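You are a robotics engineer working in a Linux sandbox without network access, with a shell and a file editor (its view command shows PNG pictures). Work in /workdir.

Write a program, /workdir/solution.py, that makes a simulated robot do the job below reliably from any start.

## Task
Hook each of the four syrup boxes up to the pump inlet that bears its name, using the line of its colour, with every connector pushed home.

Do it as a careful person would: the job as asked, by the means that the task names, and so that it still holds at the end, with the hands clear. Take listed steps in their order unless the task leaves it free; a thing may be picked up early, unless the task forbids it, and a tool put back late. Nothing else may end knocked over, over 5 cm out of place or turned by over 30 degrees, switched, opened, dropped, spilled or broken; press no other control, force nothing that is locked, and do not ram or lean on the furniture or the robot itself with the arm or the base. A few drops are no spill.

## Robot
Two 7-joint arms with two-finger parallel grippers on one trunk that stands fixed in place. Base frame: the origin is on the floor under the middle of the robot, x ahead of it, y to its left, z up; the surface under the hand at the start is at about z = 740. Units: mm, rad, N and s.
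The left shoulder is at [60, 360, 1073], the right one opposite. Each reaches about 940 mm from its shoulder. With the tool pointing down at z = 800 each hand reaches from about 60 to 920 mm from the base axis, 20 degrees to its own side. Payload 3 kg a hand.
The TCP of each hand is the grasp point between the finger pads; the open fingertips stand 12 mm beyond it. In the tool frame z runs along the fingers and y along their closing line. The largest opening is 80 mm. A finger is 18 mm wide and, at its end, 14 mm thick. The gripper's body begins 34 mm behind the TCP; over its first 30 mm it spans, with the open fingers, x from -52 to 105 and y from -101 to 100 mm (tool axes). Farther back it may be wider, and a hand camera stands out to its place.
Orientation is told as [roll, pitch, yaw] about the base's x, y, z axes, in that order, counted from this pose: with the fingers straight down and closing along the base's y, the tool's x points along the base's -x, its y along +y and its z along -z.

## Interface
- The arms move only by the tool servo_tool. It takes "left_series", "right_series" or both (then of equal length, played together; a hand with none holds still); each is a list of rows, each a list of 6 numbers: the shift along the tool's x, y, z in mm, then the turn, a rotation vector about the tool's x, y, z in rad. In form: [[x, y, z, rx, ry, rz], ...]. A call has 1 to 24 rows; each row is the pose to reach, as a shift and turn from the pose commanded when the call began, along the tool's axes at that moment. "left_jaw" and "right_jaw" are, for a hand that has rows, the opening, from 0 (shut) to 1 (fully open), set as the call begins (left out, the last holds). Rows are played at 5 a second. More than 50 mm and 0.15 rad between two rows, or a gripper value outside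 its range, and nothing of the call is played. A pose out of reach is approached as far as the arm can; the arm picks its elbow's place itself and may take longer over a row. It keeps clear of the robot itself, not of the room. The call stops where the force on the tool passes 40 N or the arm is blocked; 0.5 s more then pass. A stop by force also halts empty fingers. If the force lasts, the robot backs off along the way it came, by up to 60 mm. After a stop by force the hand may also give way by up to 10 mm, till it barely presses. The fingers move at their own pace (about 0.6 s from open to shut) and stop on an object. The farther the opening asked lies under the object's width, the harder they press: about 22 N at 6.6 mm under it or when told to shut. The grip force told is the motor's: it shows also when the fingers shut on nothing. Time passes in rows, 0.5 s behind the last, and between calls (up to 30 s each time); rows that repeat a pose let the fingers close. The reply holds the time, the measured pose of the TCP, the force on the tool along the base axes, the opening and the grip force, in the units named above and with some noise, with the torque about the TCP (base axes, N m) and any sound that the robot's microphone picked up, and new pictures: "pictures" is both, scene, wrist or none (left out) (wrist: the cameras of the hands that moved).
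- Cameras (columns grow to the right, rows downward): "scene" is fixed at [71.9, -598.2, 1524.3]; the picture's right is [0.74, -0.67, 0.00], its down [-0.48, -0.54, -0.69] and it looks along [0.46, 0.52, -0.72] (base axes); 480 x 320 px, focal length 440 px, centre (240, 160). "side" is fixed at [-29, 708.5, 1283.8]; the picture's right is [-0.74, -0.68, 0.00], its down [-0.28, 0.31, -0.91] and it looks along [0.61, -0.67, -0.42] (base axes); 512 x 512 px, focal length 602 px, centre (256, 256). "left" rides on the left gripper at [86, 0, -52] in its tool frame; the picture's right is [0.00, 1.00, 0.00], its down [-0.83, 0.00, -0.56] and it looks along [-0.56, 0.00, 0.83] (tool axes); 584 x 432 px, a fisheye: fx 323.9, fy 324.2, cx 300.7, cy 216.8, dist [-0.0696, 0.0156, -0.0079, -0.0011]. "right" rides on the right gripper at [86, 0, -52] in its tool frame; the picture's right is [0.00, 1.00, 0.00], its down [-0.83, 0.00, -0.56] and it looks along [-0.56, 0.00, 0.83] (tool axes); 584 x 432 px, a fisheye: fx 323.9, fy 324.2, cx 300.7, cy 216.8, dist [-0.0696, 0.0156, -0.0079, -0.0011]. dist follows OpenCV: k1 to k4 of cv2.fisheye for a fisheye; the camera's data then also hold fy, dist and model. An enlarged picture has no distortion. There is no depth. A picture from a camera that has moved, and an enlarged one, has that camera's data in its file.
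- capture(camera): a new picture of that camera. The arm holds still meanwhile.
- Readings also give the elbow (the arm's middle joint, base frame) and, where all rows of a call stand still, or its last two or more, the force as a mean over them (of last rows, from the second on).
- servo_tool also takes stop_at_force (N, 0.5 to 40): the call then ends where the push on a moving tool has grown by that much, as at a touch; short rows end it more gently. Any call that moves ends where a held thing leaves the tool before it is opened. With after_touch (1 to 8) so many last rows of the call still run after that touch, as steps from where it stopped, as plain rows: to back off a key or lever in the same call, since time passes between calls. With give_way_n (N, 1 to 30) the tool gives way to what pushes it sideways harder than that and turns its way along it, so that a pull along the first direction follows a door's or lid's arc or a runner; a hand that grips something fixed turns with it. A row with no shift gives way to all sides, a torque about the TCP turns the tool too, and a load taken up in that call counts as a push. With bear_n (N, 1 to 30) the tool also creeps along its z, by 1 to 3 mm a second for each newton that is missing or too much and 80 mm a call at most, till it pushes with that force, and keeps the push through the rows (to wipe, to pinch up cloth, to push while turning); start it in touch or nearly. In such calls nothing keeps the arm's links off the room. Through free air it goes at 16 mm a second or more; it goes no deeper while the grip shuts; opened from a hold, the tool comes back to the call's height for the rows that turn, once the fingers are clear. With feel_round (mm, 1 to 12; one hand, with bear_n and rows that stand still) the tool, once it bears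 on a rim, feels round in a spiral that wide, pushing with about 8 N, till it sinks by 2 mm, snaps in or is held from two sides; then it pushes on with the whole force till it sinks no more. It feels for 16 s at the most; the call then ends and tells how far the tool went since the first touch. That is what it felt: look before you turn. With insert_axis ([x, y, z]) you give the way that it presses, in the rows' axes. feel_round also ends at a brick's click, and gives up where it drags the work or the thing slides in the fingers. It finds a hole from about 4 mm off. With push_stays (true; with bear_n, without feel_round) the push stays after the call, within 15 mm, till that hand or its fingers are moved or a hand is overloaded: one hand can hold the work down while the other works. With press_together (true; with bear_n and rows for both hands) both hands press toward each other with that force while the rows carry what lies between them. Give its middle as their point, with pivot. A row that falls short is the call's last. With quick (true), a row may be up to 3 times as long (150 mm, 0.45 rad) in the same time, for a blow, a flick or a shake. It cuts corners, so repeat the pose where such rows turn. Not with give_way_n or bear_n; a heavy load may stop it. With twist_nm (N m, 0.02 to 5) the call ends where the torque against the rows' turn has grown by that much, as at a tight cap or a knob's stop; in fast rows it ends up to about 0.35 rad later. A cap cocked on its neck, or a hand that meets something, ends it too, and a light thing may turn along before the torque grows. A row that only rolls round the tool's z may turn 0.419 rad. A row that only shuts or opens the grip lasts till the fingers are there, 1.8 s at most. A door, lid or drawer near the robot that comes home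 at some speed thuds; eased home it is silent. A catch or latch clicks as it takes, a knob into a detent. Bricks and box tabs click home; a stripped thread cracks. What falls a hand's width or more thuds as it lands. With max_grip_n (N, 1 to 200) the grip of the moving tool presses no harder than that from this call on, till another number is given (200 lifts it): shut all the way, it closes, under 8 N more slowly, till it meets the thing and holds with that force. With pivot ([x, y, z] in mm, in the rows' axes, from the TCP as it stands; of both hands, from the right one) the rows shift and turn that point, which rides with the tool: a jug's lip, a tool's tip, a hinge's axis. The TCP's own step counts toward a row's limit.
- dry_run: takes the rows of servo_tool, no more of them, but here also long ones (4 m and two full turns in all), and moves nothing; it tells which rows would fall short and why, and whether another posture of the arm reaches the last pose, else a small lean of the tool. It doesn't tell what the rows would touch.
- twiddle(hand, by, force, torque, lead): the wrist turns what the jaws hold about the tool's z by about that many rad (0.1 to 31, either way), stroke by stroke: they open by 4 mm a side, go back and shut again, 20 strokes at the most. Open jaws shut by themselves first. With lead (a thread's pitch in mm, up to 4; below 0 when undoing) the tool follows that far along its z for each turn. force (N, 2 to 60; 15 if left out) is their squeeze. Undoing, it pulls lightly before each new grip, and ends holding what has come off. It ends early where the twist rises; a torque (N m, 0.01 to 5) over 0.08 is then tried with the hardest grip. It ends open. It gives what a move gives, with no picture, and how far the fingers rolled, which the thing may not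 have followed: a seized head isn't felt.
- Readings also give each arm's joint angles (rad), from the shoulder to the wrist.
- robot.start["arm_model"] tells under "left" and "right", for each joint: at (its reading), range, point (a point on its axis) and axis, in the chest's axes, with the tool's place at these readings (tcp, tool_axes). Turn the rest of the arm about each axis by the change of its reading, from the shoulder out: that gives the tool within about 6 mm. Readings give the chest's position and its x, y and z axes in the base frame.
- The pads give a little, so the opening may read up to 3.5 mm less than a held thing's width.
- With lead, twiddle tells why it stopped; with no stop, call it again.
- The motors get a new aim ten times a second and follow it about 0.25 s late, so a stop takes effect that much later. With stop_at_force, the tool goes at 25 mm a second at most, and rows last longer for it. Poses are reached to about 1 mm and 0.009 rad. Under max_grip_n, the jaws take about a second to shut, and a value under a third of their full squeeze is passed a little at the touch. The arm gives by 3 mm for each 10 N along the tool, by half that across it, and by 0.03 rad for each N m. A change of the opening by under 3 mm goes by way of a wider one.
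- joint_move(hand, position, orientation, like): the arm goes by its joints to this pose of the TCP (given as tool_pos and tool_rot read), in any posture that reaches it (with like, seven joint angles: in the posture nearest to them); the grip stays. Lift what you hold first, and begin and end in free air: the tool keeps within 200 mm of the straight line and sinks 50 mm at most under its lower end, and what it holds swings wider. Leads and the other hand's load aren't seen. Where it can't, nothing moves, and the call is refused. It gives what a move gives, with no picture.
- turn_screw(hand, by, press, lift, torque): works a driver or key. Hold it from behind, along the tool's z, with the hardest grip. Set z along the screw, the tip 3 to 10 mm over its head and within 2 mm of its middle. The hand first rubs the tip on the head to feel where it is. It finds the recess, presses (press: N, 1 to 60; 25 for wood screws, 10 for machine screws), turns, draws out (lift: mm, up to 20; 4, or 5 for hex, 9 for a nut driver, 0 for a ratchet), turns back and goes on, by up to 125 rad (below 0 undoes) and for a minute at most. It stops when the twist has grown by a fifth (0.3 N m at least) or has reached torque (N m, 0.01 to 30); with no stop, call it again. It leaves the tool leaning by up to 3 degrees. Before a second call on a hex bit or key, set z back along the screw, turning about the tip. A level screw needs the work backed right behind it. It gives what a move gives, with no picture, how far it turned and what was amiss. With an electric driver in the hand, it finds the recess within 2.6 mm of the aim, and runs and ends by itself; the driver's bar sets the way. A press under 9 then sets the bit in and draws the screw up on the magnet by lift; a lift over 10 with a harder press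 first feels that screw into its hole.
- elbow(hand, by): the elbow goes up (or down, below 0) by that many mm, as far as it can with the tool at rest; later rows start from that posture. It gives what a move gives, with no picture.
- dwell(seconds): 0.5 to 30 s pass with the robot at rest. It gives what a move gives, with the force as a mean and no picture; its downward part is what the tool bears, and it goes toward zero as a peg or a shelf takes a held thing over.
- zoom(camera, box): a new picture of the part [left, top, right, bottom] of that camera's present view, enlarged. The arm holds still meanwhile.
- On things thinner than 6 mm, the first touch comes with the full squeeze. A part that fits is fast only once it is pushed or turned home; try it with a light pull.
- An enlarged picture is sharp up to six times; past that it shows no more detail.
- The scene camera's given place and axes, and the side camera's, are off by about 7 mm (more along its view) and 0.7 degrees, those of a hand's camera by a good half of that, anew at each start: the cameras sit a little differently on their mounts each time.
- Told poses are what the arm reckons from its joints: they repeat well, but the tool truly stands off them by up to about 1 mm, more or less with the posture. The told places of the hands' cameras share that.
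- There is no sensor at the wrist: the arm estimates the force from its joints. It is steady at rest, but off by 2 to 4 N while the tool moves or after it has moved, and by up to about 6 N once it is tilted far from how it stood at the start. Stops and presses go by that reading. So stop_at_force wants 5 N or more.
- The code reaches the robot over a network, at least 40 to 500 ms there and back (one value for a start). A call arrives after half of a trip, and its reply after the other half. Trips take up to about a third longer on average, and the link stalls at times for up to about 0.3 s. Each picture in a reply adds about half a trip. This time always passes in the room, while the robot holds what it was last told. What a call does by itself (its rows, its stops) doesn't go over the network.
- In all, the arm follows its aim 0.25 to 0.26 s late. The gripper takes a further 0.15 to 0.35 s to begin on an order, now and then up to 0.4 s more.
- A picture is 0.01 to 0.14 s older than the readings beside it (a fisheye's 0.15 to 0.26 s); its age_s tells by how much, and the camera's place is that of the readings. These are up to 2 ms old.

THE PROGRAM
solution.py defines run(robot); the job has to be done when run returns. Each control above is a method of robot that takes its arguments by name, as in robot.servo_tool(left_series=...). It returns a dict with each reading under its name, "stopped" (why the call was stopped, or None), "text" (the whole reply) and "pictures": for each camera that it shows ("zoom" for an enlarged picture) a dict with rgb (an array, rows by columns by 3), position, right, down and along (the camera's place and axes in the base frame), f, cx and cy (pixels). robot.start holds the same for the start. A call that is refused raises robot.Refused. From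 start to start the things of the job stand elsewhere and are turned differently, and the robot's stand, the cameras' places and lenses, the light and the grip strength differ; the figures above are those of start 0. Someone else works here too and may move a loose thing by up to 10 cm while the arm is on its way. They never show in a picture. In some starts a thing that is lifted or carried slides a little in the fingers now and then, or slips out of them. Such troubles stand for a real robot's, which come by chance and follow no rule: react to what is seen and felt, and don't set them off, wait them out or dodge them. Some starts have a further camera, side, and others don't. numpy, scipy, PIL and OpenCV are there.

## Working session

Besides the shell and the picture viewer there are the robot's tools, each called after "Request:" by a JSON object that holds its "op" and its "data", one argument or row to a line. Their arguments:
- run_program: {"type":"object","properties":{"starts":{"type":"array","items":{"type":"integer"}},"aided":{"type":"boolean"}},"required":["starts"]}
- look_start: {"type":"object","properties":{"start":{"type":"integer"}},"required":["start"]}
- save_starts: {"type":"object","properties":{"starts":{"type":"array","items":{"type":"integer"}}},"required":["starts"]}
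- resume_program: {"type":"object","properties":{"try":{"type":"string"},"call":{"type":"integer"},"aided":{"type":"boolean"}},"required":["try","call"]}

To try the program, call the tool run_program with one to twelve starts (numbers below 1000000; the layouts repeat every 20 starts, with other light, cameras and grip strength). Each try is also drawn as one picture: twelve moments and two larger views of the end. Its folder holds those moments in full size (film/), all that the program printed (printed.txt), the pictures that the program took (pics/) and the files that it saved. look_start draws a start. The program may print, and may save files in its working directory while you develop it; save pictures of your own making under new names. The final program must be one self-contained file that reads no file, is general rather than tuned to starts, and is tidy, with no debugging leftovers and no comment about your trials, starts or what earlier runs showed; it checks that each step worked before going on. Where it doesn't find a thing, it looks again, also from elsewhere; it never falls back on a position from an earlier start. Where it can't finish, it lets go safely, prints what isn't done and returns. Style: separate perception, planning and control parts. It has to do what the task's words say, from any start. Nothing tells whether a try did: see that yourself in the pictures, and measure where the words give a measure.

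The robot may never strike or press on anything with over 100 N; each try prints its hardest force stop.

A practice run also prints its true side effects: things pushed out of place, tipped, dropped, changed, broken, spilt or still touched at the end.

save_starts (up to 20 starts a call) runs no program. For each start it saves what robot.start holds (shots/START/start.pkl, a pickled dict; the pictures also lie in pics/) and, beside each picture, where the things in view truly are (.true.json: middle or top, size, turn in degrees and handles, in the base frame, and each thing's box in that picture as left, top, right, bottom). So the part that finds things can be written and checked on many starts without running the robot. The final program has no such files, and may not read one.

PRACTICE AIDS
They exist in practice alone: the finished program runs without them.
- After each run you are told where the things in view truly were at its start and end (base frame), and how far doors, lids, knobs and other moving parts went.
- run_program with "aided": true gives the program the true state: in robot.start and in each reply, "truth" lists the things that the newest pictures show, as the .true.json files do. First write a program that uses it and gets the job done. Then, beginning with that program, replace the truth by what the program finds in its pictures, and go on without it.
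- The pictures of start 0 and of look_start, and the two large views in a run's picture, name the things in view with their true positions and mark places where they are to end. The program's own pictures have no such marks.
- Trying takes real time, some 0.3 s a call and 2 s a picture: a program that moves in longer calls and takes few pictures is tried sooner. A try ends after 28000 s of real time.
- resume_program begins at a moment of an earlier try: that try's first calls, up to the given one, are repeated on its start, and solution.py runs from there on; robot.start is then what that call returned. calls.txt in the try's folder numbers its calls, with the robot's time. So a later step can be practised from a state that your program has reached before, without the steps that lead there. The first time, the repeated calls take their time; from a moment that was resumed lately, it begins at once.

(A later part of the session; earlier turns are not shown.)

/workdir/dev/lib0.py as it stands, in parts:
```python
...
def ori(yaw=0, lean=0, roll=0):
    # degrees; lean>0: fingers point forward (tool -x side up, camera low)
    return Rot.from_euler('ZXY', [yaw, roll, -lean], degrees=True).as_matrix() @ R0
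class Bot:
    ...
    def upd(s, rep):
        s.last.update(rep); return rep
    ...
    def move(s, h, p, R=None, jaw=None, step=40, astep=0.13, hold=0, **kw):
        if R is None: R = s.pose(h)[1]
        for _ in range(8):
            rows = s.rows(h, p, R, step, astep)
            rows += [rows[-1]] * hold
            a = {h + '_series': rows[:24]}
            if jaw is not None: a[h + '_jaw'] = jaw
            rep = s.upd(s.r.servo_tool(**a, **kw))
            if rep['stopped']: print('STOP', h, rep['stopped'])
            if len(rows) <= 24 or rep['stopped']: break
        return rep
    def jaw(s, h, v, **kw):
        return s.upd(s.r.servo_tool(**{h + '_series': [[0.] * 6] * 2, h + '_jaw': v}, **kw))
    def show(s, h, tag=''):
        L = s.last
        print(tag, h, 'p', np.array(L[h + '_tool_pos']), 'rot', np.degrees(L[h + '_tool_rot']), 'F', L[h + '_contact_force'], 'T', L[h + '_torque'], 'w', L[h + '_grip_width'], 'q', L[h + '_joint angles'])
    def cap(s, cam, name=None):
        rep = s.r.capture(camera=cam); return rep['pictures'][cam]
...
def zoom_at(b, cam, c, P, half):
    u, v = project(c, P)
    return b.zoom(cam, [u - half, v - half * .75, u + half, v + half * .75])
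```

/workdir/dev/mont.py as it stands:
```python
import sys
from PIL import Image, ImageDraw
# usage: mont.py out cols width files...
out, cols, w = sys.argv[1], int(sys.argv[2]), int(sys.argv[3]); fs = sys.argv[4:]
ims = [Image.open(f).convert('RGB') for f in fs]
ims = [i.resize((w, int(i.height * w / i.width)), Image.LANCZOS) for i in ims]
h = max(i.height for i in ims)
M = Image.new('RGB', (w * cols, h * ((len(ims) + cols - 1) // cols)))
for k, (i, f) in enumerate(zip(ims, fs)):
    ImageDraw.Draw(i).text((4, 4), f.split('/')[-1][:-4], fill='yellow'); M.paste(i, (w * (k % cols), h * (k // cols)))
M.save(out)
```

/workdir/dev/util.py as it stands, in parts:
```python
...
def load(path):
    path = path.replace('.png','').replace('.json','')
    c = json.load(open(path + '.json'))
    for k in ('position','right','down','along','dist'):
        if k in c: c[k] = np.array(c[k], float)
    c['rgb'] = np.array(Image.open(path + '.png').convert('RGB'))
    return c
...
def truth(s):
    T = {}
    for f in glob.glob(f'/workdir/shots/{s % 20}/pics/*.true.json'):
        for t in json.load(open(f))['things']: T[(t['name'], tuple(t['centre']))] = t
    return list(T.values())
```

Request:
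{"op": "run_program", "data": {
  "starts": [0,4,8,17]
}}

```text
start 0: the program ran to its end; ended at 27 s after 25 calls; force stops 0; side effects: none; picture: runs/006_start0/film.png
truly, at the start (base frame, mm): orange syrup line middle [431.0, -97.0, 744.0]; orange connector middle [382.0, 194.0, 751.0], turned 10.0 degrees; orange connector middle [481.0, -388.0, 751.0], turned -171.0 degrees; red syrup line middle [490.0, 58.0, 747.0]; red connector middle [462.0, 351.0, 751.0], turned 1.0 degrees; red connector middle [542.0, -232.0, 755.0], turned -169.0 degrees; brown syrup line middle [515.0, -73.0, 744.0]; brown connector middle [493.0, 222.0, 751.0], turned 4.0 degrees; brown connector middle [532.0, -367.0, 751.0], turned -176.0 degrees; green syrup line middle [589.0, 108.0, 744.0]; green connector middle [603.0, 402.0, 751.0], turned -3.0 degrees; green connector middle [570.0, -187.0, 751.0], turned 177.0 degrees; lime syrup box middle [725.0, 188.0, 835.0], turned -80.0 degrees; cola syrup box middle [763.0, 360.0, 835.0], turned -88.0 degrees; orange syrup box middle [723.0, -213.0, 835.0], turned -91.0 degrees; tea syrup box middle [756.0, -361.0, 835.0], turned -88.0 degrees
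truly, at the end (base frame, mm): orange syrup line middle [431.0, -97.0, 744.0]; orange connector middle [382.0, 194.0, 751.0], turned 10.0 degrees; orange connector middle [481.0, -388.0, 751.0], turned -171.0 degrees; red syrup line middle [490.0, 58.0, 747.0]; red connector middle [462.0, 351.0, 751.0], turned 1.0 degrees; red connector middle [542.0, -232.0, 755.0], turned -169.0 degrees; brown syrup line middle [515.0, -73.0, 744.0]; brown connector middle [493.0, 222.0, 751.0], turned 4.0 degrees; brown connector middle [532.0, -367.0, 751.0], turned -176.0 degrees; green syrup line middle [589.0, 108.0, 744.0]; green connector middle [603.0, 402.0, 751.0], turned -3.0 degrees; green connector middle [570.0, -187.0, 751.0], turned 177.0 degrees; tea syrup box middle [756.0, -361.0, 835.0], turned -88.0 degrees

start 4: the program ran to its end; ended at 28 s after 25 calls; force stops 0; side effects: none; picture: runs/006_start4/film.png
truly, at the start (base frame, mm): orange syrup line middle [259.0, -60.0, 744.0]; orange connector middle [232.0, 227.0, 751.0], turned -10.0 degrees; orange connector middle [343.0, -339.0, 751.0], turned -169.0 degrees; red syrup line middle [297.0, 56.0, 744.0]; red connector middle [253.0, 347.0, 751.0], turned 4.0 degrees; red connector middle [286.0, -232.0, 751.0], turned 163.0 degrees; brown syrup line middle [413.0, 120.0, 744.0]; brown connector middle [396.0, 413.0, 751.0], turned 2.0 degrees; brown connector middle [361.0, -162.0, 751.0], turned 151.0 degrees; green syrup line middle [382.0, 48.0, 745.0]; green connector middle [362.0, 310.0, 751.0], turned -31.0 degrees; green connector middle [449.0, -218.0, 751.0], turned 172.0 degrees; orange syrup box middle [611.0, -175.0, 835.0], turned -86.0 degrees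; lime syrup box middle [609.0, 246.0, 835.0], turned -94.0 degrees; cola syrup box middle [544.0, 386.0, 835.0], turned -91.0 degrees; tea syrup box middle [546.0, -310.0, 835.0], turned -88.0 degrees
truly, at the end (base frame, mm): orange syrup line middle [259.0, -60.0, 744.0]; orange connector middle [232.0, 227.0, 751.0], turned -10.0 degrees; orange connector middle [343.0, -339.0, 751.0], turned -169.0 degrees; red syrup line middle [297.0, 56.0, 744.0]; red connector middle [253.0, 347.0, 751.0], turned 4.0 degrees; red connector middle [286.0, -232.0, 751.0], turned 163.0 degrees; brown syrup line middle [413.0, 120.0, 744.0]; brown connector middle [396.0, 413.0, 751.0], turned 2.0 degrees; brown connector middle [361.0, -162.0, 751.0], turned 151.0 degrees; green syrup line middle [382.0, 48.0, 745.0]; green connector middle [362.0, 310.0, 751.0], turned -31.0 degrees; green connector middle [449.0, -218.0, 751.0], turned 172.0 degrees; cola syrup box middle [544.0, 386.0, 835.0], turned -91.0 degrees; tea syrup box middle [546.0, -310.0, 835.0], turned -88.0 degrees; lime syrup box middle [609.0, 246.0, 835.0], turned -94.0 degrees; orange syrup box middle [611.0, -175.0, 835.0], turned -86.0 degrees

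start 8: the program ran to its end; ended at 26 s after 25 calls; force stops 0; side effects: none; picture: runs/006_start8/film.png
truly, at the start (base frame, mm): orange syrup line middle [463.0, -157.0, 746.0]; orange connector middle [425.0, 129.0, 751.0], turned 21.0 degrees; orange connector middle [451.0, -450.0, 751.0], turned 177.0 degrees; red syrup line middle [390.0, -68.0, 744.0]; red connector middle [403.0, 226.0, 751.0], turned -3.0 degrees; red connector middle [372.0, -363.0, 751.0], turned 177.0 degrees; brown syrup line middle [485.0, 24.0, 746.0]; brown connector middle [456.0, 314.0, 751.0], turned 15.0 degrees; brown connector middle [532.0, -265.0, 751.0], turned -163.0 degrees; green syrup line middle [578.0, -71.0, 744.0]; green connector middle [560.0, 224.0, 751.0], turned 3.0 degrees; green connector middle [593.0, -365.0, 751.0], turned -177.0 degrees; orange syrup box middle [679.0, -234.0, 835.0], turned -92.0 degrees; lime syrup box middle [679.0, 186.0, 835.0], turned -90.0 degrees; tea syrup box middle [719.0, -379.0, 835.0], turned -87.0 degrees; cola syrup box middle [715.0, 355.0, 835.0], turned -89.0 degrees
truly, at the end (base frame, mm): orange syrup line middle [463.0, -157.0, 746.0]; orange connector middle [425.0, 129.0, 751.0], turned 21.0 degrees; orange connector middle [451.0, -450.0, 751.0], turned 177.0 degrees; red syrup line middle [390.0, -68.0, 744.0]; red connector middle [403.0, 226.0, 751.0], turned -3.0 degrees; red connector middle [372.0, -363.0, 751.0], turned 177.0 degrees; brown syrup line middle [485.0, 24.0, 746.0]; brown connector middle [456.0, 314.0, 751.0], turned 15.0 degrees; brown connector middle [532.0, -265.0, 751.0], turned -163.0 degrees; green syrup line middle [578.0, -71.0, 744.0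]; green connector middle [560.0, 224.0, 751.0], turned 3.0 degrees; green connector middle [593.0, -365.0, 751.0], turned -177.0 degrees; orange syrup box middle [679.0, -234.0, 835.0], turned -92.0 degrees; cola syrup box middle [715.0, 355.0, 835.0], turned -89.0 degrees; tea syrup box middle [719.0, -379.0, 835.0], turned -87.0 degrees; lime syrup box middle [679.0, 186.0, 835.0], turned -90.0 degrees

start 17: the program ran to its end; ended at 30 s after 25 calls; force stops 0; side effects: none; picture: runs/006_start17/film.png
truly, at the start (base frame, mm): orange syrup line middle [268.0, 107.0, 744.0]; orange connector middle [253.0, 402.0, 751.0], turned 3.0 degrees; orange connector middle [280.0, -188.0, 751.0], turned -177.0 degrees; red syrup line middle [338.0, -19.0, 744.0]; red connector middle [330.0, 276.0, 751.0], turned 1.0 degrees; red connector middle [342.0, -314.0, 751.0], turned -179.0 degrees; brown syrup line middle [376.0, 62.0, 744.0]; brown connector middle [366.0, 357.0, 751.0], turned 2.0 degrees; brown connector middle [382.0, -233.0, 751.0], turned -178.0 degrees; green syrup line middle [485.0, 143.0, 744.0]; green connector middle [483.0, 435.0, 751.0], turned -9.0 degrees; green connector middle [487.0, -151.0, 751.0], turned 180.0 degrees; cola syrup box middle [610.0, 475.0, 835.0], turned -76.0 degrees; lime syrup box middle [584.0, 293.0, 837.0], turned -102.0 degrees; orange syrup box middle [604.0, -126.0, 835.0], turned -89.0 degrees; tea syrup box middle [555.0, -275.0, 835.0], turned -91.0 degrees
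truly, at the end (base frame, mm): orange syrup line middle [268.0, 107.0, 744.0]; orange connector middle [253.0, 402.0, 751.0], turned 3.0 degrees; orange connector middle [280.0, -188.0, 751.0], turned -177.0 degrees; red syrup line middle [338.0, -19.0, 744.0]; red connector middle [330.0, 276.0, 751.0], turned 1.0 degrees; red connector middle [342.0, -314.0, 751.0], turned -179.0 degrees; brown syrup line middle [376.0, 62.0, 744.0]; brown connector middle [366.0, 357.0, 751.0], turned 2.0 degrees; brown connector middle [382.0, -233.0, 751.0], turned -178.0 degrees; green syrup line middle [485.0, 143.0, 744.0]; green connector middle [483.0, 435.0, 751.0], turned -9.0 degrees; green connector middle [487.0, -151.0, 751.0], turned 180.0 degrees; tea syrup box middle [555.0, -275.0, 835.0], turned -91.0 degrees; lime syrup box middle [584.0, 293.0, 837.0], turned -102.0 degrees; cola syrup box middle [610.0, 475.0, 835.0], turned -76.0 degrees; orange syrup box middle [604.0, -126.0, 835.0], turned -89.0 degrees
```

```bash
cd /workdir; ls runs; d=$(ls -d runs/*start4/ | tail -1); ls $d; python3 dev/mont.py view/m.png 3 584 $(ls $d/pics/*right.png | sed -n 2,5p) $(ls $d/pics/*zoom.png | head -1) $(ls $d/pics/*left.png | sed -n 2p)
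```

```text
002_start0
003_start0
004_start0
005_start0
006_start0
006_start17
006_start4
006_start8
calls.txt
film
film.png
log.pkl
pics
printed.txt
solution.py
```

View /workdir/view/m.png

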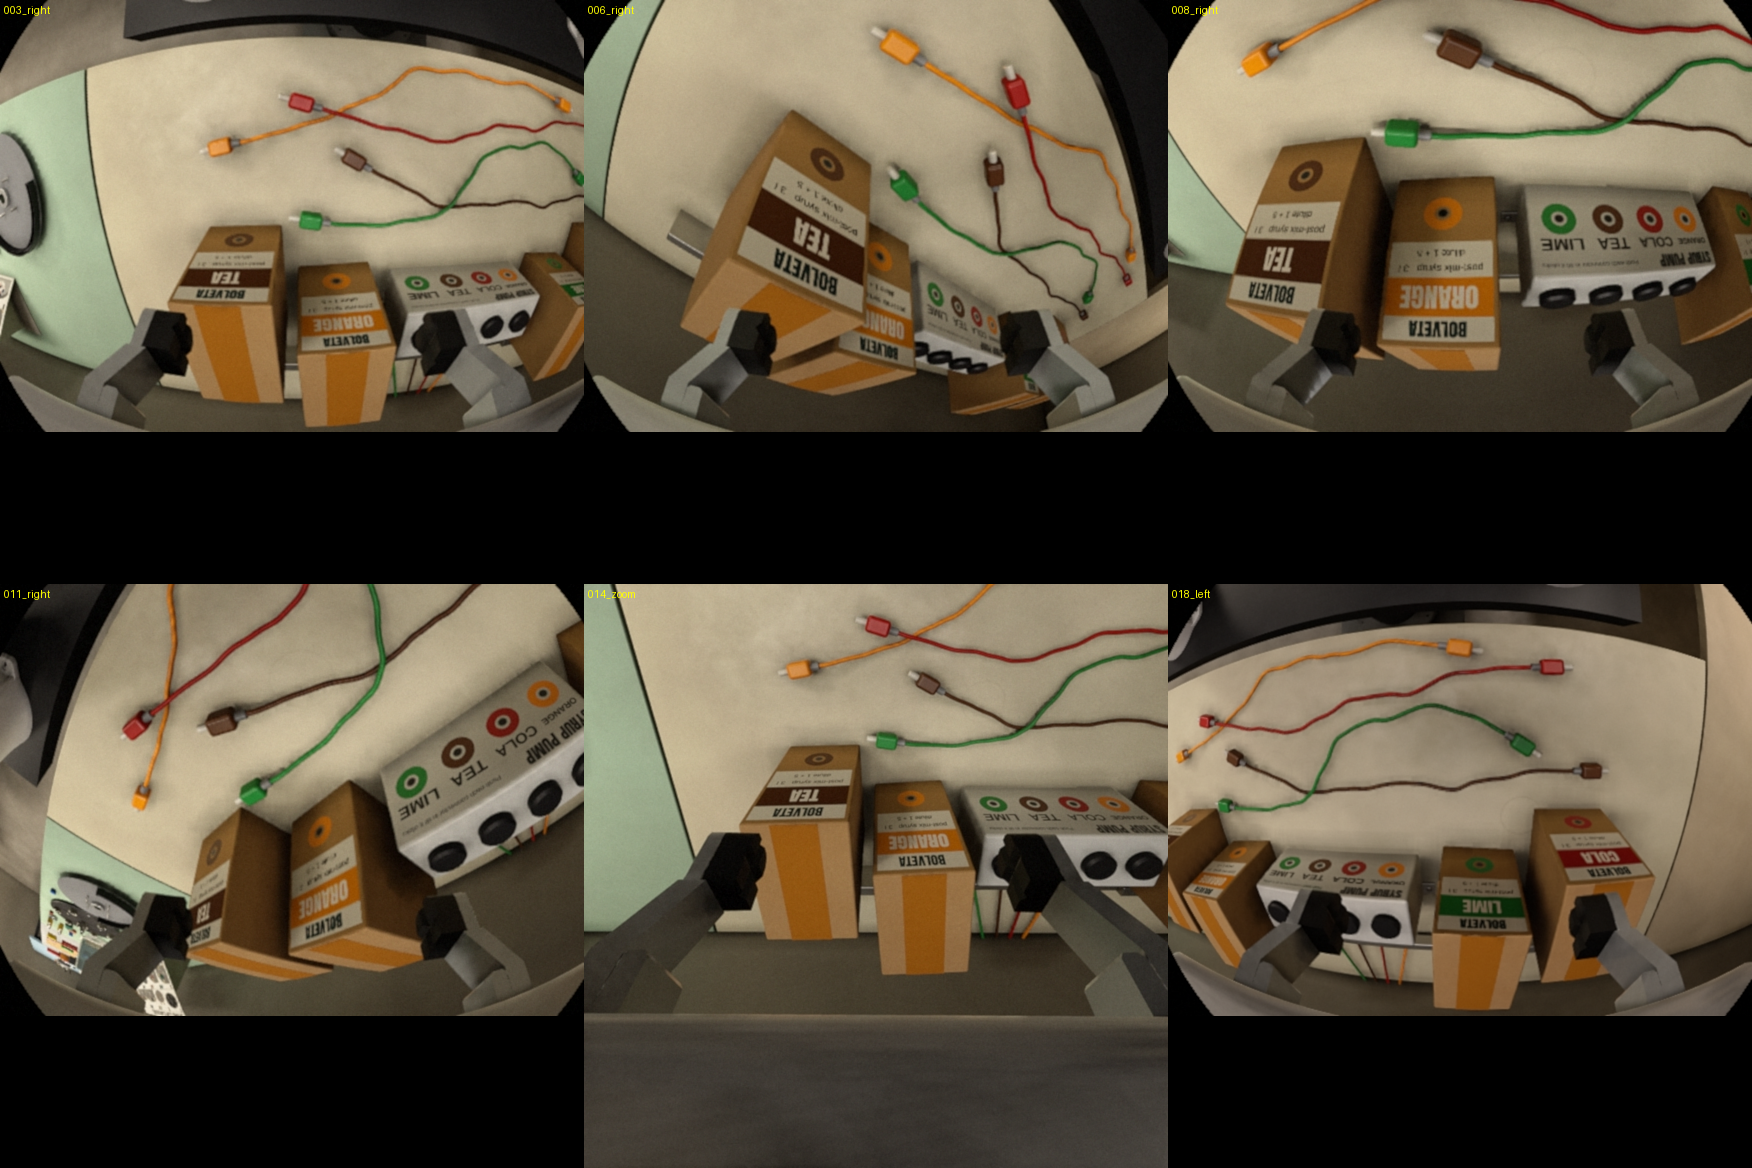

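```bash
cd /workdir/dev
cat > p1_base.py <<'EOF'
"""Hooks four syrup boxes up to the pump inlets of their colour with the lines that lie on the table."""
from dataclasses import dataclass, field

import cv2
import numpy as np
from scipy.optimize import least_squares
from scipy.spatial.transform import Rotation

# ======================================================================================
# Shapes and frames (mm)
# ======================================================================================

COLOURS = ("green", "brown", "red", "orange")
HANDS = ("left", "right")
SIDE = {"left": 1.0, "right": -1.0}
UP = np.array([0.0, 0.0, 1.0])

TABLE_Z = 740.0
PORT_Z = TABLE_Z + 50.0
RING_OUTER, RING_INNER = 20.0, 9.0
BOX_WIDTH, BOX_DEPTH, BOX_HEIGHT = 110.0, 170.0, 190.0
PUMP_WIDTH, PUMP_DEPTH, PUMP_HEIGHT, INLET_PITCH = 250.0, 90.0, 132.0, 60.0

# A connector's frame has its origin in the middle of the body and its x along the spigot.
BODY_HALF = np.array([16.0, 11.0, 11.0])
BODY_ROUNDING = 4.0
SPIGOT_END, SPIGOT_RADIUS = 30.0, 4.5
COLLAR_END, COLLAR_RADIUS = -28.0, 5.75
TUBE_RADIUS, LINE_LENGTH = 3.5, 590.0

TOOL_DOWN = np.diag([-1.0, 1.0, -1.0])
CAMERA_IN_TOOL = np.array([86.0, 0.0, -52.0])


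def unit(v):
    return v / np.linalg.norm(v, axis=-1, keepdims=True)


def turn(vector):
    return Rotation.from_rotvec(vector).as_matrix()


def turn_of(matrix):
    return Rotation.from_matrix(matrix).as_rotvec()


def heading(yaw):
    yaw = np.asarray(yaw, float)
    return np.stack([np.cos(yaw), np.sin(yaw), np.zeros_like(yaw)], -1)


def wrap(angle):
    return (angle + np.pi) % (2 * np.pi) - np.pi


@dataclass
class Pose:
    p: np.ndarray
    R: np.ndarray

    def __matmul__(self, other):
        return Pose(self.p + self.R @ other.p, self.R @ other.R)

    def inverse(self):
        return Pose(-self.R.T @ self.p, self.R.T)

    def to_world(self, points):
        return np.asarray(points, float) @ self.R.T + self.p

    def to_local(self, points):
        return (np.asarray(points, float) - self.p) @ self.R

    def shifted(self, by):
        return Pose(self.p + by, self.R)

    def towards(self, other, share):
        return Pose(self.p + share * (other.p - self.p), self.R @ turn(share * turn_of(self.R.T @ other.R)))

    @property
    def yaw(self):
        return float(np.arctan2(self.R[1, 0], self.R[0, 0]))


def level_pose(p, yaw):
    return Pose(np.array(p, float), turn(yaw * UP))


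def tool_axes(yaw, lean):
    """Fingers down, then leaned so that they point `lean` ahead along the heading `yaw`."""
    return turn(yaw * UP) @ turn([0.0, -lean, 0.0]) @ TOOL_DOWN


EOF
cat > p2_view.py <<'EOF'
# ======================================================================================
# Perception
# ======================================================================================

class View:
    """A picture of a hand camera, with the camera's mounting error taken out."""

    def __init__(self, picture, tool, mount=np.zeros(6)):
        self.picture, self.tool = picture, tool
        self.rgb = np.asarray(picture["rgb"], np.float32)
        self.focal = np.array([picture["f"], picture.get("fy", picture["f"])], float)
        self.centre = np.array([picture["cx"], picture["cy"]], float) - 0.5
        self.dist = np.asarray(picture["dist"], float) if picture.get("model") == "fisheye" else None
        told = np.array([picture["right"], picture["down"], picture["along"]], float).T
        u, _, vt = np.linalg.svd(told)
        self.told = Pose(np.asarray(picture["position"], float), u @ vt)
        self.camera = self.mounted(mount)

    def mounted(self, mount):
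        return Pose(self.told.p + self.tool.R @ mount[:3], turn(self.tool.R @ mount[3:]) @ self.told.R)

    def project(self, points):
        local = self.camera.to_local(points)
        if self.dist is None:
            return self.centre + self.focal * local[..., :2] / np.maximum(local[..., 2:], 1e-3)
        off_axis = np.hypot(local[..., 0], local[..., 1]) + 1e-9
        angle = np.minimum(np.arctan2(off_axis, local[..., 2]), 1.45)
        bent = angle * np.polyval(np.r_[self.dist[::-1], 1.0], angle * angle)
        return self.centre + self.focal * local[..., :2] * (bent / off_axis)[..., None]

    def shows(self, pixels, border=2):
        height, width = self.rgb.shape[:2]
        u, v = pixels[..., 0], pixels[..., 1]
        inside = (u >= border) & (u < width - border) & (v >= border) & (v < height - border)
        if self.dist is not None:
            inside &= np.linalg.norm((pixels - self.centre) / self.focal, axis=-1) < 0.95
        return inside

    def sample(self, pixels, image=None):
        image = self.rgb if image is None else image
        flat = np.asarray(pixels, np.float32).reshape(-1, 2)
        count = len(flat)
        flat = np.pad(flat, ((0, -count % 1024), (0, 0))).reshape(-1, 1024, 2)
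        values = cv2.remap(image, flat, None, cv2.INTER_LINEAR, borderMode=cv2.BORDER_REPLICATE)
        return values.reshape((-1,) + image.shape[2:])[:count].reshape(pixels.shape[:-1] + image.shape[2:])

    def mm_per_pixel(self, point):
        return float(np.linalg.norm(point - self.camera.p) / self.focal[0])

    def past_hand(self, points, opening=80.0):
        """False for the points that the camera's own hand hides."""
        eye = self.tool.to_local(self.camera.p)
        ray = self.tool.to_local(points) - eye
        ahead = np.maximum(-ray[..., 0], 1e-6)
        z = eye[2] + ray[..., 2] * (eye[0] - 10.0) / ahead
        y = np.abs(eye[1] + ray[..., 1] * eye[0] / ahead) - opening / 2
        return (z > 17.0) | ((z > -30.0) & (y < -7.0))


def log_colour(rgb):
    return np.log(np.asarray(rgb, np.float32) + 6.0)


def step_along(profiles, offsets):
    """Place and height of the steepest rise of each profile."""
    slope = np.diff(profiles, axis=1)
    middles = (offsets[1:] + offsets[:-1]) / 2
    width = max(2, len(middles) // 6)
    summed = cv2.GaussianBlur(slope.astype(np.float32), (0, 1), width / 2, borderType=cv2.BORDER_CONSTANT)
    place = np.argmax(summed, axis=1).astype(float)
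    index = np.arange(len(middles))
    for _ in range(3):
        weight = np.maximum(slope, 0) * np.clip(1.5 * width + 1 - np.abs(index - place[:, None]), 0, 1)
        place = (weight @ index + 1e-6 * place) / (weight.sum(1) + 1e-6)
    return np.interp(place, index, middles), weight.sum(1)


EOF
cat > p3_rings.py <<'EOF'
# ---- Ports ---------------------------------------------------------------------------

@dataclass
class Ring:
    """The coloured ring round a port; the pose's x points into the port."""
    pose: Pose
    rgb: np.ndarray
    backing: np.ndarray
    support: float


def circle(radius, angles):
    return np.stack(np.broadcast_arrays(0.0, radius * np.cos(angles), radius * np.sin(angles)), -1)


def ring_candidates(view, xs, ys, most=14):
    """Places at port height where the picture shows an even ring on an even, unlike backing."""
    grid = np.stack(np.broadcast_arrays(xs[:, None], ys[None, :], PORT_Z), -1)
    pixels = view.project(grid)
    usable = view.shows(pixels, 8) & view.past_hand(grid) & (grid[..., 0] > view.camera.p[0] + 60)
    if not usable.any():
        return []
    image = cv2.GaussianBlur(log_colour(view.rgb), (0, 0), 0.7)
    points, pixels = grid[usable], pixels[usable]
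    upward = view.project(points + UP) - pixels
    angles = np.arange(10) * np.pi / 5
    pattern = np.r_[circle(14.5, angles), circle(24.5, angles), circle(7.0, angles[::2]), circle(0.0, angles[:1])]
    best, best_yaw = np.zeros(usable.shape, np.float32), np.zeros(usable.shape)
    for yaw in np.radians([-30, -15, 0, 15, 30]):
        across = view.project(points + heading(yaw + np.pi / 2)) - pixels
        spots = pixels[:, None] + pattern[None, :, 1:2] * across[:, None] + pattern[None, :, 2:3] * upward[:, None]
        values = view.sample(spots, image)
        ring, backing, middle = values[:, :10], values[:, 10:20], values[:, 20:]
        contrast = np.linalg.norm(ring.mean(1) - backing.mean(1), axis=-1)
        hollow = np.linalg.norm(middle - ring.mean(1, keepdims=True), axis=-1).mean(1)
        spread = np.sqrt(ring.var(1).sum(-1)) + np.sqrt(backing.var(1).sum(-1))
        score = np.zeros(usable.shape, np.float32)
        score[usable] = np.minimum(contrast, 2.0 * hollow) / (spread + 0.06)
        best_yaw[score > best] = yaw
        best = np.maximum(best, score)
    peaks = np.argwhere((best == cv2.dilate(best, np.ones((11, 11)))) & (best > 0.7))
    peaks = sorted(map(tuple, peaks), key=lambda at: -best[at])[:most]
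    return [level_pose(grid[at], best_yaw[at]) for at in peaks]


def ring_edges(view, pose, reach):
    """Points of the ring's outer edge near where `pose` has it, and the ring's two colours."""
    angles = np.arange(48) * np.pi / 24
    offsets = np.linspace(-reach, reach, 25)
    points = pose.to_world(circle(RING_OUTER + offsets[None, :], angles[:, None]))
    pixels = view.project(points)
    seen = view.shows(pixels).all(1)
    if seen.sum() < 16:
        return None
    inner = view.sample(view.project(pose.to_world(circle(14.5, angles[seen]))))
    outer = view.sample(view.project(pose.to_world(circle(25.0, angles[seen]))))
    rgb, backing = np.median(inner, 0), np.median(outer, 0)
    change = backing - rgb
    size = change @ change + 1e-6
    values = view.sample(pixels[seen]) - rgb
    profiles = values @ change / size
    place, height = step_along(profiles, offsets)
    foreign = np.linalg.norm(values - np.clip(profiles, -0.3, 1.3)[..., None] * change, axis=-1).max(1)
    good = (height > 0.45) & (height < 1.8) & (foreign < 0.45 * np.sqrt(size) + 6)
    return pose.to_world(circle(RING_OUTER + place[good], angles[seen][good])), rgb, backing


def fit_ring(view, guess, height_sigma=0.3, yaw_sigma=0.5, reach=5.0):
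    """The ring near `guess`, fitted to its outer edge, or None where there is none."""
    eye = view.camera.p
    pixel = view.mm_per_pixel(guess.p)
    noise = 0.1 + 0.3 * pixel
    start = np.r_[guess.p, guess.yaw, 0.0]
    sigma = np.array([30.0, 30.0, height_sigma, yaw_sigma, 0.03 + 0.3 * pixel])
    x = start.copy()
    for width in (reach, max(3.0, 3 * pixel), max(1.5, 2.5 * pixel)):
        found = ring_edges(view, level_pose(x[:3], x[3]), width)
        if found is None or len(found[0]) < 14:
            return None
        rays = found[0] - eye

        def misfit(x):
            normal = heading(x[3])
            hits = eye + rays * ((x[:3] - eye) @ normal / (rays @ normal))[:, None]
            return np.r_[(np.linalg.norm(hits - x[:3], axis=1) - RING_OUTER - x[4]) / noise, (x - start) / sigma]

        x = least_squares(misfit, x, loss="soft_l1", x_scale=[1, 1, 1, 0.05, 1], max_nfev=20).x
    support = np.sum(np.abs(misfit(x)[:len(rays)]) < 2.0) / 48
    pose = level_pose(x[:3], x[3])
    middle = view.sample(view.project(pose.to_world(circle(np.array([[3.0], [7.2]]), np.arange(12) * np.pi / 6))))
    hollow = np.median(np.linalg.norm(middle - found[1], axis=-1), axis=1).max()
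    contrast = np.linalg.norm(found[2] - found[1])
    if support < 0.3 or contrast < 8 or hollow < 0.3 * contrast or abs(wrap(x[3])) > 1.2:
        return None
    return Ring(pose, found[1], found[2], support)


def find_rings(view, near=None, radius=130.0):
    """All rings in the picture, or those within `radius` of a point."""
    if near is None:
        xs, ys = np.arange(340.0, 860.0, 3.0), np.arange(-660.0, 660.0, 3.0)
    else:
        xs, ys = (np.arange(c - radius, c + radius, 3.0) for c in near[:2])
    rings = []
    for guess in ring_candidates(view, xs, ys):
        ring = fit_ring(view, guess)
        if ring and ring.support > 0.65 and all(np.linalg.norm(ring.pose.p - r.pose.p) > 25 for r in rings):
            rings.append(ring)
    return rings


EOF
cat > t_common.py <<'EOF'
import pickle, glob, time, sys, json, re
src = ''.join(open(f).read() for f in sorted(glob.glob('/workdir/dev/p[0-9]*.py')))
exec(compile(src, 'all', 'exec'), globals())
import util
np.set_printoptions(precision=2, suppress=True, linewidth=170)
def tool_of(rep, h): return Pose(np.array(rep[h + '_tool_pos'], float), Rotation.from_euler('xyz', rep[h + '_tool_rot']).as_matrix() @ TOOL_DOWN)
def true_ports(s):
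    out = {}
    for t in util.truth(s):
        if 'box' in t['name']:
            y = np.radians(t['yaw'] + 90); out[t['name'].split()[0]] = (np.array(t['centre']) - 85 * heading(y), np.degrees(y))
    return out
EOF
cat > t1.py <<'EOF'
from t_common import *
for s in (0,17):
    log = pickle.load(open(f'../runs/006_start{s}/log.pkl','rb'))
    print(s, {k:(v[0][:2].round(1).tolist(),round(v[1])) for k,v in true_ports(s).items()})
    for h, rep, pic in log[:4]+log[5:7]:
        v = View(pic, tool_of(rep, h)); t = time.time()
        R = find_rings(v)
        print(h, '%.2fs' % (time.time() - t), ' | '.join('%.1f %.1f y%.1f s%.2f' % (*r.pose.p[:2], np.degrees(r.pose.yaw), r.support) for r in sorted(R, key=lambda r: r.pose.p[1])))
print(log[0][1].keys())
EOF
python3 t1.py
```

```text
0 {'lime': ([641.3, 173.2], 10), 'cola': ([678.1, 357.0], 2), 'orange': ([638.0, -211.5], -1), 'tea': ([671.1, -364.0], 2)}Traceback (most recent call last):
  File "/workdir/dev/t1.py", line 6, in <module>
    v = View(pic, tool_of(rep, h)); t = time.time()
                  ~~~~~~~^^^^^^^^
  File "/workdir/dev/t_common.py", line 6, in tool_of
    def tool_of(rep, h): return Pose(np.array(rep[h + '_tool_pos'], float), Rotation.from_euler('xyz', rep[h + '_tool_rot']).as_matrix() @ TOOL_DOWN)
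                                              ~~~^^^^^^^^^^^^^^^^^
KeyError: 'right_tool_pos'
```

```bash
cd /workdir/dev
cat >> t_common.py <<'EOF'
def survey_views(s, run='006'):
    st = pickle.load(open(f'/workdir/shots/{s}/start.pkl', 'rb'))
    rel = {h: View(st['pictures'][h], tool_of(st, h)).told.inverse() @ tool_of(st, h) for h in HANDS}
    out = []
    for h, rep, pic in pickle.load(open(f'/workdir/runs/{run}_start{s}/log.pkl', 'rb')):
        if pic.get('model') == 'fisheye': tool = View(pic, Pose(np.zeros(3), np.eye(3))).told @ rel[h]
        out.append((h, View(pic, tool)))
    return out
EOF
cat > t1.py <<'EOF'
from t_common import *
for s in (0,17):
    print(s, {k:(v[0][:2].round(1).tolist(),round(v[1])) for k,v in true_ports(s).items()})
    V = survey_views(s)
    for h, v in V[:4]+V[5:7]:
        t = time.time()
        R = find_rings(v)
        print(h, '%.2fs' % (time.time() - t), ' | '.join('%.1f %.1f y%.1f s%.2f' % (*r.pose.p[:2], np.degrees(r.pose.yaw), r.support) for r in sorted(R, key=lambda r: r.pose.p[1])))
EOF
python3 t1.py
```

```text
0 {'lime': ([641.3, 173.2], 10), 'cola': ([678.1, 357.0], 2), 'orange': ([638.0, -211.5], -1), 'tea': ([671.1, -364.0], 2)}
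right 1.27s 668.4 -363.7 y2.1 s1.00 | 635.2 -211.4 y-0.5 s1.00 | 681.6 -108.1 y0.0 s1.00 | 681.5 -48.7 y0.3 s1.00
right 1.30s 677.6 -362.4 y1.5 s1.00 | 644.5 -208.0 y-1.2 s1.00 | 693.8 -102.0 y0.5 s0.83 | 693.7 -41.1 y-0.1 s1.00 | 694.4 20.4 y-0.9 s1.00 | 694.6 81.4 y1.1 s0.94 | 650.7 182.6 y11.1 s1.00 | 690.0 373.7 y3.4 s0.94
right 1.31s 673.1 -360.3 y2.2 s1.00 | 640.0 -207.8 y-0.3 s1.00 | 687.8 -103.2 y-0.5 s1.00 | 688.1 -43.1 y-0.5 s1.00 | 688.4 17.4 y-0.2 s1.00 | 688.8 78.0 y-0.8 s1.00 | 645.1 178.5 y9.7 s1.00 | 683.0 367.5 y1.9 s1.00
right 1.01s 674.5 -363.2 y1.9 s1.00 | 641.1 -209.9 y-1.0 s1.00 | 687.8 -105.6 y-0.1 s1.00 | 687.9 -45.7 y0.2 s1.00 | 687.8 14.3 y0.5 s1.00 | 687.9 74.3 y-0.4 s1.00
right 0.89s 673.4 -365.2 y2.0 s1.00 | 640.0 -211.8 y-1.6 s1.00 | 687.0 -107.9 y-0.4 s1.00 | 686.8 -48.3 y-0.2 s1.00
left 0.99s 678.9 73.8 y1.0 s1.00 | 634.6 172.5 y9.8 s0.94 | 667.6 355.6 y2.2 s1.00
17 {'cola': ([527.5, 454.4], 14), 'lime': ([500.9, 310.7], -12), 'orange': ([519.0, -127.5], 1), 'tea': ([470.0, -273.5], -1)}
right 1.03s 469.9 -272.9 y-1.6 s0.77 | 518.6 -126.7 y0.0 s0.96 | 535.5 -6.2 y-0.4 s0.96 | 535.6 53.9 y-0.1 s0.98 | 535.7 113.8 y-0.2 s0.90 | 535.9 174.0 y0.8 s0.85
right 1.14s 469.6 -270.8 y-1.9 s0.88 | 519.3 -123.8 y0.9 s0.96 | 536.7 -2.0 y0.0 s0.88 | 537.2 59.0 y0.5 s0.88 | 744.3 192.2 y10.5 s0.77
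right 1.19s 676.9 -393.9 y3.7 s0.67 | 471.0 -271.0 y-1.5 s1.00 | 520.7 -124.4 y0.4 s1.00 | 538.4 -2.6 y-0.5 s1.00 | 539.0 58.5 y-0.3 s1.00 | 539.6 119.8 y-0.8 s1.00 | 540.2 181.5 y-0.9 s0.94
right 1.01s 650.6 -541.6 y-14.7 s0.79 | 472.6 -273.1 y-1.4 s0.75 | 521.6 -126.3 y0.7 s0.98 | 538.3 -5.2 y0.2 s1.00 | 538.5 55.4 y0.2 s1.00 | 538.6 115.9 y-0.3 s1.00 | 538.8 176.6 y-0.8 s0.69
right 0.89s 471.8 -271.0 y-1.5 s0.96 | 521.0 -124.6 y1.0 s1.00 | 538.2 -3.7 y-0.5 s1.00 | 538.4 56.7 y-0.7 s1.00 | 538.7 117.0 y-0.6 s1.00 | 539.0 177.3 y-0.0 s0.88
left 1.00s 472.5 -284.5 y-1.0 s0.79 | 521.0 -135.4 y0.1 s0.96 | 537.2 -13.0 y0.1 s0.96 | 537.2 48.4 y0.7 s0.98 | 536.9 109.3 y0.6 s0.96 | 536.7 170.6 y0.0 s0.96 | 502.8 312.3 y-11.3 s0.75 | 528.2 457.9 y14.1 s0.98
```

```bash
cd /workdir/dev && cat > t2.py <<'EOF'
from t_common import *
def calibrate(sightings, n):
    # sightings: (view, ring index, point on the ray (world, told))
    P0 = np.array([np.mean([p for v, i, p in sightings if i == k], 0) for k in range(n)])
    def res(x):
        P = x[6:].reshape(-1, 3); out = [x[:3] / 4.0, x[3:6] / 0.008, (P[:, 2] - PORT_Z) / 0.7]
        for v, i, p in sightings:
            seen = unit(v.camera.to_local(p)); q = v.mounted(x[:6]).to_local(P[i]); d = np.linalg.norm(q)
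            out.append((q - seen * d) / 0.4)
        return np.concatenate(out)
    r = least_squares(res, np.r_[np.zeros(6), P0.ravel()], loss='soft_l1', x_scale=np.r_[1,1,1,.003,.003,.003,np.ones(3*n)])
    J = r.jac; cov = np.linalg.inv(J.T @ J)
    return r.x[:6], r.x[6:].reshape(-1, 3), np.sqrt(np.mean(res(r.x)[6+n:]**2)*1.5)*0.4, np.sqrt(np.diag(cov))[:6]
for s in (0,4,8,17):
    print(s, {k:(v[0][:2].round(1).tolist(),round(v[1])) for k,v in true_ports(s).items()})
    V = survey_views(s)
    for hand in HANDS:
        S=[]; C=[]
        for h, v in V:
            if h != hand or v.dist is None: continue
            for r in find_rings(v):
                if r.rgb.max() < 1.3*r.rgb.min()+5: continue
                k = next((k for k, c in enumerate(C) if np.linalg.norm(c - r.pose.p) < 25), None)
                if k is None: C.append(r.pose.p); k = len(C) - 1
                S.append((v, k, r.pose.p))
        m, P, rms, sd = calibrate(S, len(C))
        print(hand, len(S), m[:3], np.degrees(m[3:]), 'rms %.2f' % rms, 'sd', sd[:3], np.degrees(sd[3:])); print('   ', ' | '.join('%.1f %.1f %.1f' % tuple(p) for p in sorted(P, key=lambda p: -p[1])))
EOF
python3 t2.py
cat > t3.py <<'EOF'
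from t_common import *
out={}
for s in range(20):
    st = pickle.load(open(f'/workdir/shots/{s}/start.pkl', 'rb'))
    tp = true_ports(s); est=[]
    for h in ('left','right','scene','side'):
        v = View(st['pictures'][h], tool_of(st, h if h in HANDS else 'left'))
        if h not in HANDS: v.past_hand = lambda p: np.ones(p.shape[:-1],bool); 
        R = [r for r in find_rings(v) if r.rgb.max() > 1.3*r.rgb.min()+5]
        err = [tp[k][0][:2]-r.pose.p[:2] for r in R for k in ('lime','orange') if np.linalg.norm(tp[k][0][:2]-r.pose.p[:2])<30]
        pump = [r for r in R if tp['orange'][0][1]+70 < r.pose.p[1] < tp['lime'][0][1]-70 and abs(r.pose.p[0]-tp['lime'][0][0])<80 and r.backing.max()<1.5*r.backing.min()]
        if len(pump)==4 and err: est.append((h,(np.mean([r.pose.p[:2] for r in pump],0)+np.mean(err,0)).round(0).tolist(), round(np.degrees(np.mean([r.pose.yaw for r in pump])),1)))
    print(s,est, 'lime',tp['lime'][0][:2].round(),'orange',tp['orange'][0][:2].round())
EOF
python3 t3.py
```

```text
0 {'lime': ([641.3, 173.2], 10), 'cola': ([678.1, 357.0], 2), 'orange': ([638.0, -211.5], -1), 'tea': ([671.1, -364.0], 2)}
left 28 [ 1.02  7.41 -4.77] [-0.03 -0.42  1.28] rms 0.75 sd [1.22 2.33 1.6 ] [0.2  0.07 0.19]
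    683.1 357.6 789.9 | 643.4 171.3 790.2 | 686.2 69.5 790.2 | 685.3 8.7 790.3 | 684.2 -52.2 790.3 | 683.4 -113.2 790.4 | 636.4 -222.4 789.2 | 667.0 -377.4 790.0 | 665.6 -379.2 790.0
right 30 [  0.21 -14.12  -3.64] [-1.17  0.32 -1.61] rms 1.60 sd [1.33 3.13 1.99] [0.24 0.08 0.17]
    675.3 385.4 789.9 | 639.2 186.4 790.4 | 683.7 82.6 791.5 | 684.8 21.2 791.3 | 686.2 -39.9 790.5 | 687.6 -100.6 790.0 | 641.3 -207.4 789.8 | 678.6 -359.9 788.8
4 {'orange': ([526.2, -180.9], 4), 'lime': ([524.2, 251.9], -4), 'cola': ([459.0, 387.5], -1), 'tea': ([461.1, -313.0], 2)}
left 31 [ 5.62  5.   -2.73] [ 0.3  -0.32  0.38] rms 1.77 sd [0.97 1.07 1.68] [0.17 0.15 0.19]
    662.9 646.6 790.0 | 662.6 594.4 790.0 | 458.5 389.5 790.0 | 524.5 251.8 789.6 | 534.7 121.8 790.3 | 534.4 61.1 790.2 | 533.9 0.5 790.3 | 533.6 -59.8 790.4 | 522.2 -186.5 790.0
right 29 [1.98 0.01 1.48] [ 0.11 -0.15  0.07] rms 0.83 sd [0.85 1.08 1.21] [0.17 0.13 0.08]
    536.6 127.2 791.3 | 763.1 86.5 790.0 | 536.6 66.9 791.1 | 536.8 6.7 790.7 | 536.8 -53.6 790.4 | 527.2 -178.4 789.8 | 461.5 -311.3 789.3 | 659.8 -472.2 790.0
8 {'orange': ([594.1, -231.0], -2), 'lime': ([594.0, 186.0], 0), 'tea': ([634.1, -383.4], 3), 'cola': ([630.0, 353.5], 1)}
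left 25 [ 3.91 -4.37 -1.73] [-0.44 -0.33  0.16] rms 0.58 sd [1.01 2.09 1.29] [0.23 0.08 0.12]
    631.3 351.8 789.2 | 594.6 183.2 789.9 | 636.0 71.2 790.3 | 636.3 11.1 790.4 | 636.3 -48.9 790.6 | 636.1 -108.6 790.8 | 599.8 -237.5 790.0 | 642.9 -393.6 790.0
right 25 [ 2.05 -5.55 -2.94] [-0.1  -0.12 -1.18] rms 0.94 sd [1.22 2.16 1.54] [0.22 0.07 0.16]
    626.2 365.3 790.0 | 590.2 192.9 790.3 | 632.5 80.0 790.8 | 633.9 19.9 790.5 | 634.9 -40.3 790.4 | 635.1 -100.8 790.2 | 595.4 -226.1 789.9 | 641.1 -379.6 789.2
17 {'cola': ([527.5, 454.4], 14), 'lime': ([500.9, 310.7], -12), 'orange': ([519.0, -127.5], 1), 'tea': ([470.0, -273.5], -1)}
left 34 [-2.08 -0.    6.55] [-0.13 -0.23  0.41] rms 0.44 sd [0.72 0.67 1.22] [0.1  0.1  0.12]
    528.6 454.1 789.9 | 499.6 309.6 793.7 | 534.6 170.3 789.8 | 534.1 110.0 789.9 | 533.8 49.9 789.8 | 533.4 -10.3 789.8 | 515.9 -130.4 789.9 | 467.2 -275.5 790.0
right 28 [ 1.99 -5.53 -1.61] [-0.22  0.08 -0.71] rms 0.47 sd [0.78 0.81 1.11] [0.12 0.09 0.07]
    532.7 178.7 790.0 | 533.3 117.7 789.9 | 533.4 56.6 790.2 | 533.8 -4.3 790.1 | 518.0 -126.1 790.1 | 470.1 -273.9 790.1
0 [('right', [685.0, -17.0], np.float64(-0.5)), ('scene', [685.0, -17.0], np.float64(-0.2)), ('side', [685.0, -16.0], np.float64(0.3))] lime [641. 173.] orange [ 638. -212.]
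1 [('scene', [535.0, 84.0], np.float64(-0.5)), ('side', [535.0, 83.0], np.float64(-0.2))] lime [525. 297.] orange [ 501. -111.]
2 [('side', [585.0, -66.0], np.float64(0.4))] lime [553. 162.] orange [ 533. -247.]
3 [('left', [635.0, 83.0], np.float64(0.8)), ('scene', [635.0, 78.0], np.float64(-1.0))] lime [596. 308.] orange [ 595. -115.]
4 [] lime [524. 252.] orange [ 526. -181.]
5 [('left', [635.0, 33.0], np.float64(0.4)), ('right', [636.0, 29.0], np.float64(-0.6)), ('scene', [635.0, 34.0], np.float64(-1.1)), ('side', [634.0, 33.0], np.float64(0.2))] lime [576. 249.] orange [ 630. -199.]
6 [('right', [632.0, 34.0], np.float64(0.5)), ('side', [634.0, 33.0], np.float64(0.5))] lime [605. 236.] orange [ 608. -199.]
7 [('right', [634.0, 83.0], np.float64(0.1)), ('scene', [634.0, 84.0], np.float64(-0.5))] lime [595. 306.] orange [ 583. -112.]
8 [('left', [633.0, -17.0], np.float64(0.8)), ('side', [634.0, -17.0], np.float64(-0.4))] lime [594. 186.] orange [ 594. -231.]
9 [('right', [635.0, -68.0], np.float64(0.2)), ('side', [632.0, -72.0], np.float64(0.1))] lime [577. 143.] orange [ 627. -267.]
10 [('scene', [535.0, 33.0], np.float64(-2.3))] lime [528. 241.] orange [ 512. -178.]
11 [('scene', [585.0, 32.0], np.float64(0.4)), ('side', [585.0, 33.0], np.float64(0.1))] lime [585. 258.] orange [ 585. -192.]
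12 [('side', [535.0, -67.0], np.float64(-0.3))] lime [524. 148.] orange [ 519. -269.]
13 [('side', [535.0, 37.0], np.float64(0.9))] lime [514. 236.] orange [ 518. -171.]
14 [('scene', [585.0, 34.0], np.float64(0.9)), ('side', [585.0, 33.0], np.float64(-0.6))] lime [565. 236.] orange [ 535. -166.]
15 [('right', [685.0, 82.0], np.float64(0.1)), ('scene', [686.0, 81.0], np.float64(-0.4)), ('side', [685.0, 84.0], np.float64(0.4))] lime [665. 291.] orange [ 653. -150.]
16 [('side', [633.0, -72.0], np.float64(-0.5))] lime [581. 127.] orange [ 616. -274.]
17 [('right', [536.0, 84.0], np.float64(-0.0)), ('scene', [536.0, 81.0], np.float64(0.2))] lime [501. 311.] orange [ 519. -127.]
18 [('left', [635.0, -68.0], np.float64(0.3)), ('scene', [636.0, -70.0], np.float64(0.6))] lime [587. 148.] orange [ 607. -254.]
19 [('right', [585.0, -67.0], np.float64(0.3)), ('side', [585.0, -67.0], np.float64(-0.3))] lime [560. 145.] orange [ 554. -261.]
```

```bash
cd /workdir/dev
cat > e6.py <<'EOF'
CAM = np.array([86., 0, -52])
def dirv(a): return np.array([np.cos(np.radians(a)), np.sin(np.radians(a)), 0])
def truth(rep, name):
    for t in rep.get('truth', []):
        if name in t['name'] and t['centre'][1] < 100: print('   T', t['name'], t['centre'], t.get('yaw'), t.get('tilt'))
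def run(robot):
    b = Bot(robot); log = []; h = 'right'
    def shot(h):
        rep = robot.capture(camera=h); log.append((h, {}, rep['pictures'][h]))
    for cam, yaw, lean in [((330, 230, 1170), 0, -5), ((330, 400, 1030), -45, 12), ((280, 150, 980), 0, 22), ((330, -20, 1030), 45, 12), ((330, 230, 1170), 0, -5)]:
        R = ori(-yaw, lean); p = np.array(cam) * [1, -1, 1] - R @ CAM
        b.move(h, p, R); shot(h); robot.dwell(seconds=0.5); shot(h); b.upd(robot.dwell(seconds=1.5)); shot(h); b.show(h)
    pickle.dump(log, open('log.pkl', 'wb'))
    lean = 31; s = -32
    C = np.array([481, -388, 751.]); G = C + s * dirv(-81) + [0, 0, 5.5]
    R = ori(-81, lean)
    b.move(h, G + [0, 0, 60], R, jaw=0.4)
    b.move(h, G, R, step=15, stop_at_force=8); b.show(h)
    b.jaw(h, 0); b.show(h)
    b.move(h, G + [0, 0, 50], R, hold=2); b.show(h)
    c = b.cap(h); zoom_at(b, h, c, C + [0, 0, 50], 70)
    port = np.array([638, -211.3, 790.]); R = ori(-1, lean)
    def tcp(gap): return port - dirv(-1) * (gap + 29 - s) + [0, 0, 5.5]
    b.move(h, tcp(40) + [0, 0, 30], R, hold=2); b.show(h)
    c = b.cap(h); zoom_at(b, h, c, port, 100)
    b.move(h, tcp(8), R, hold=2); b.show(h)
    c = b.cap(h); zoom_at(b, h, c, port, 70)
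    b.move('left', [540, 60, 900], ori(-90, 30), hold=2)
    rep = robot.capture(camera='left'); truth(rep, 'orange conn'); c = rep['pictures']['left']
    zoom_at(b, 'left', c, port - [30, 0, 0], 50)
    for g in [0, -3, -6, -9, -11, -13, -15, -17, -19]:
        r = b.move(h, tcp(g), R, step=1, hold=2, stop_at_force=25); b.show(h, 'g%d' % g)
        if 'snap' in r['text']: print('SNAP', r.get('heard')); break
    zoom_at(b, 'left', c, port - [30, 0, 0], 50)
    for g in [-12, -10, -8, -6]:
        r = b.move(h, tcp(g), R, step=1, hold=2, stop_at_force=25); b.show(h, 'g%d' % g)
    zoom_at(b, 'left', c, port - [30, 0, 0], 50)
    b.jaw(h, 0.4)
    b.move(h, tcp(10) + [0, 0, 40], R)
    rep = robot.capture(camera='left'); truth(rep, 'orange conn'); truth(rep, 'orange syrup box')
EOF
cat lib0.py e6.py | sed "s/, 'T', L\[h + '_torque'\]//; s/rep\['stopped'\])$/rep['stopped'][:20])/" > ../solution.py
```

```text
(no output)
```

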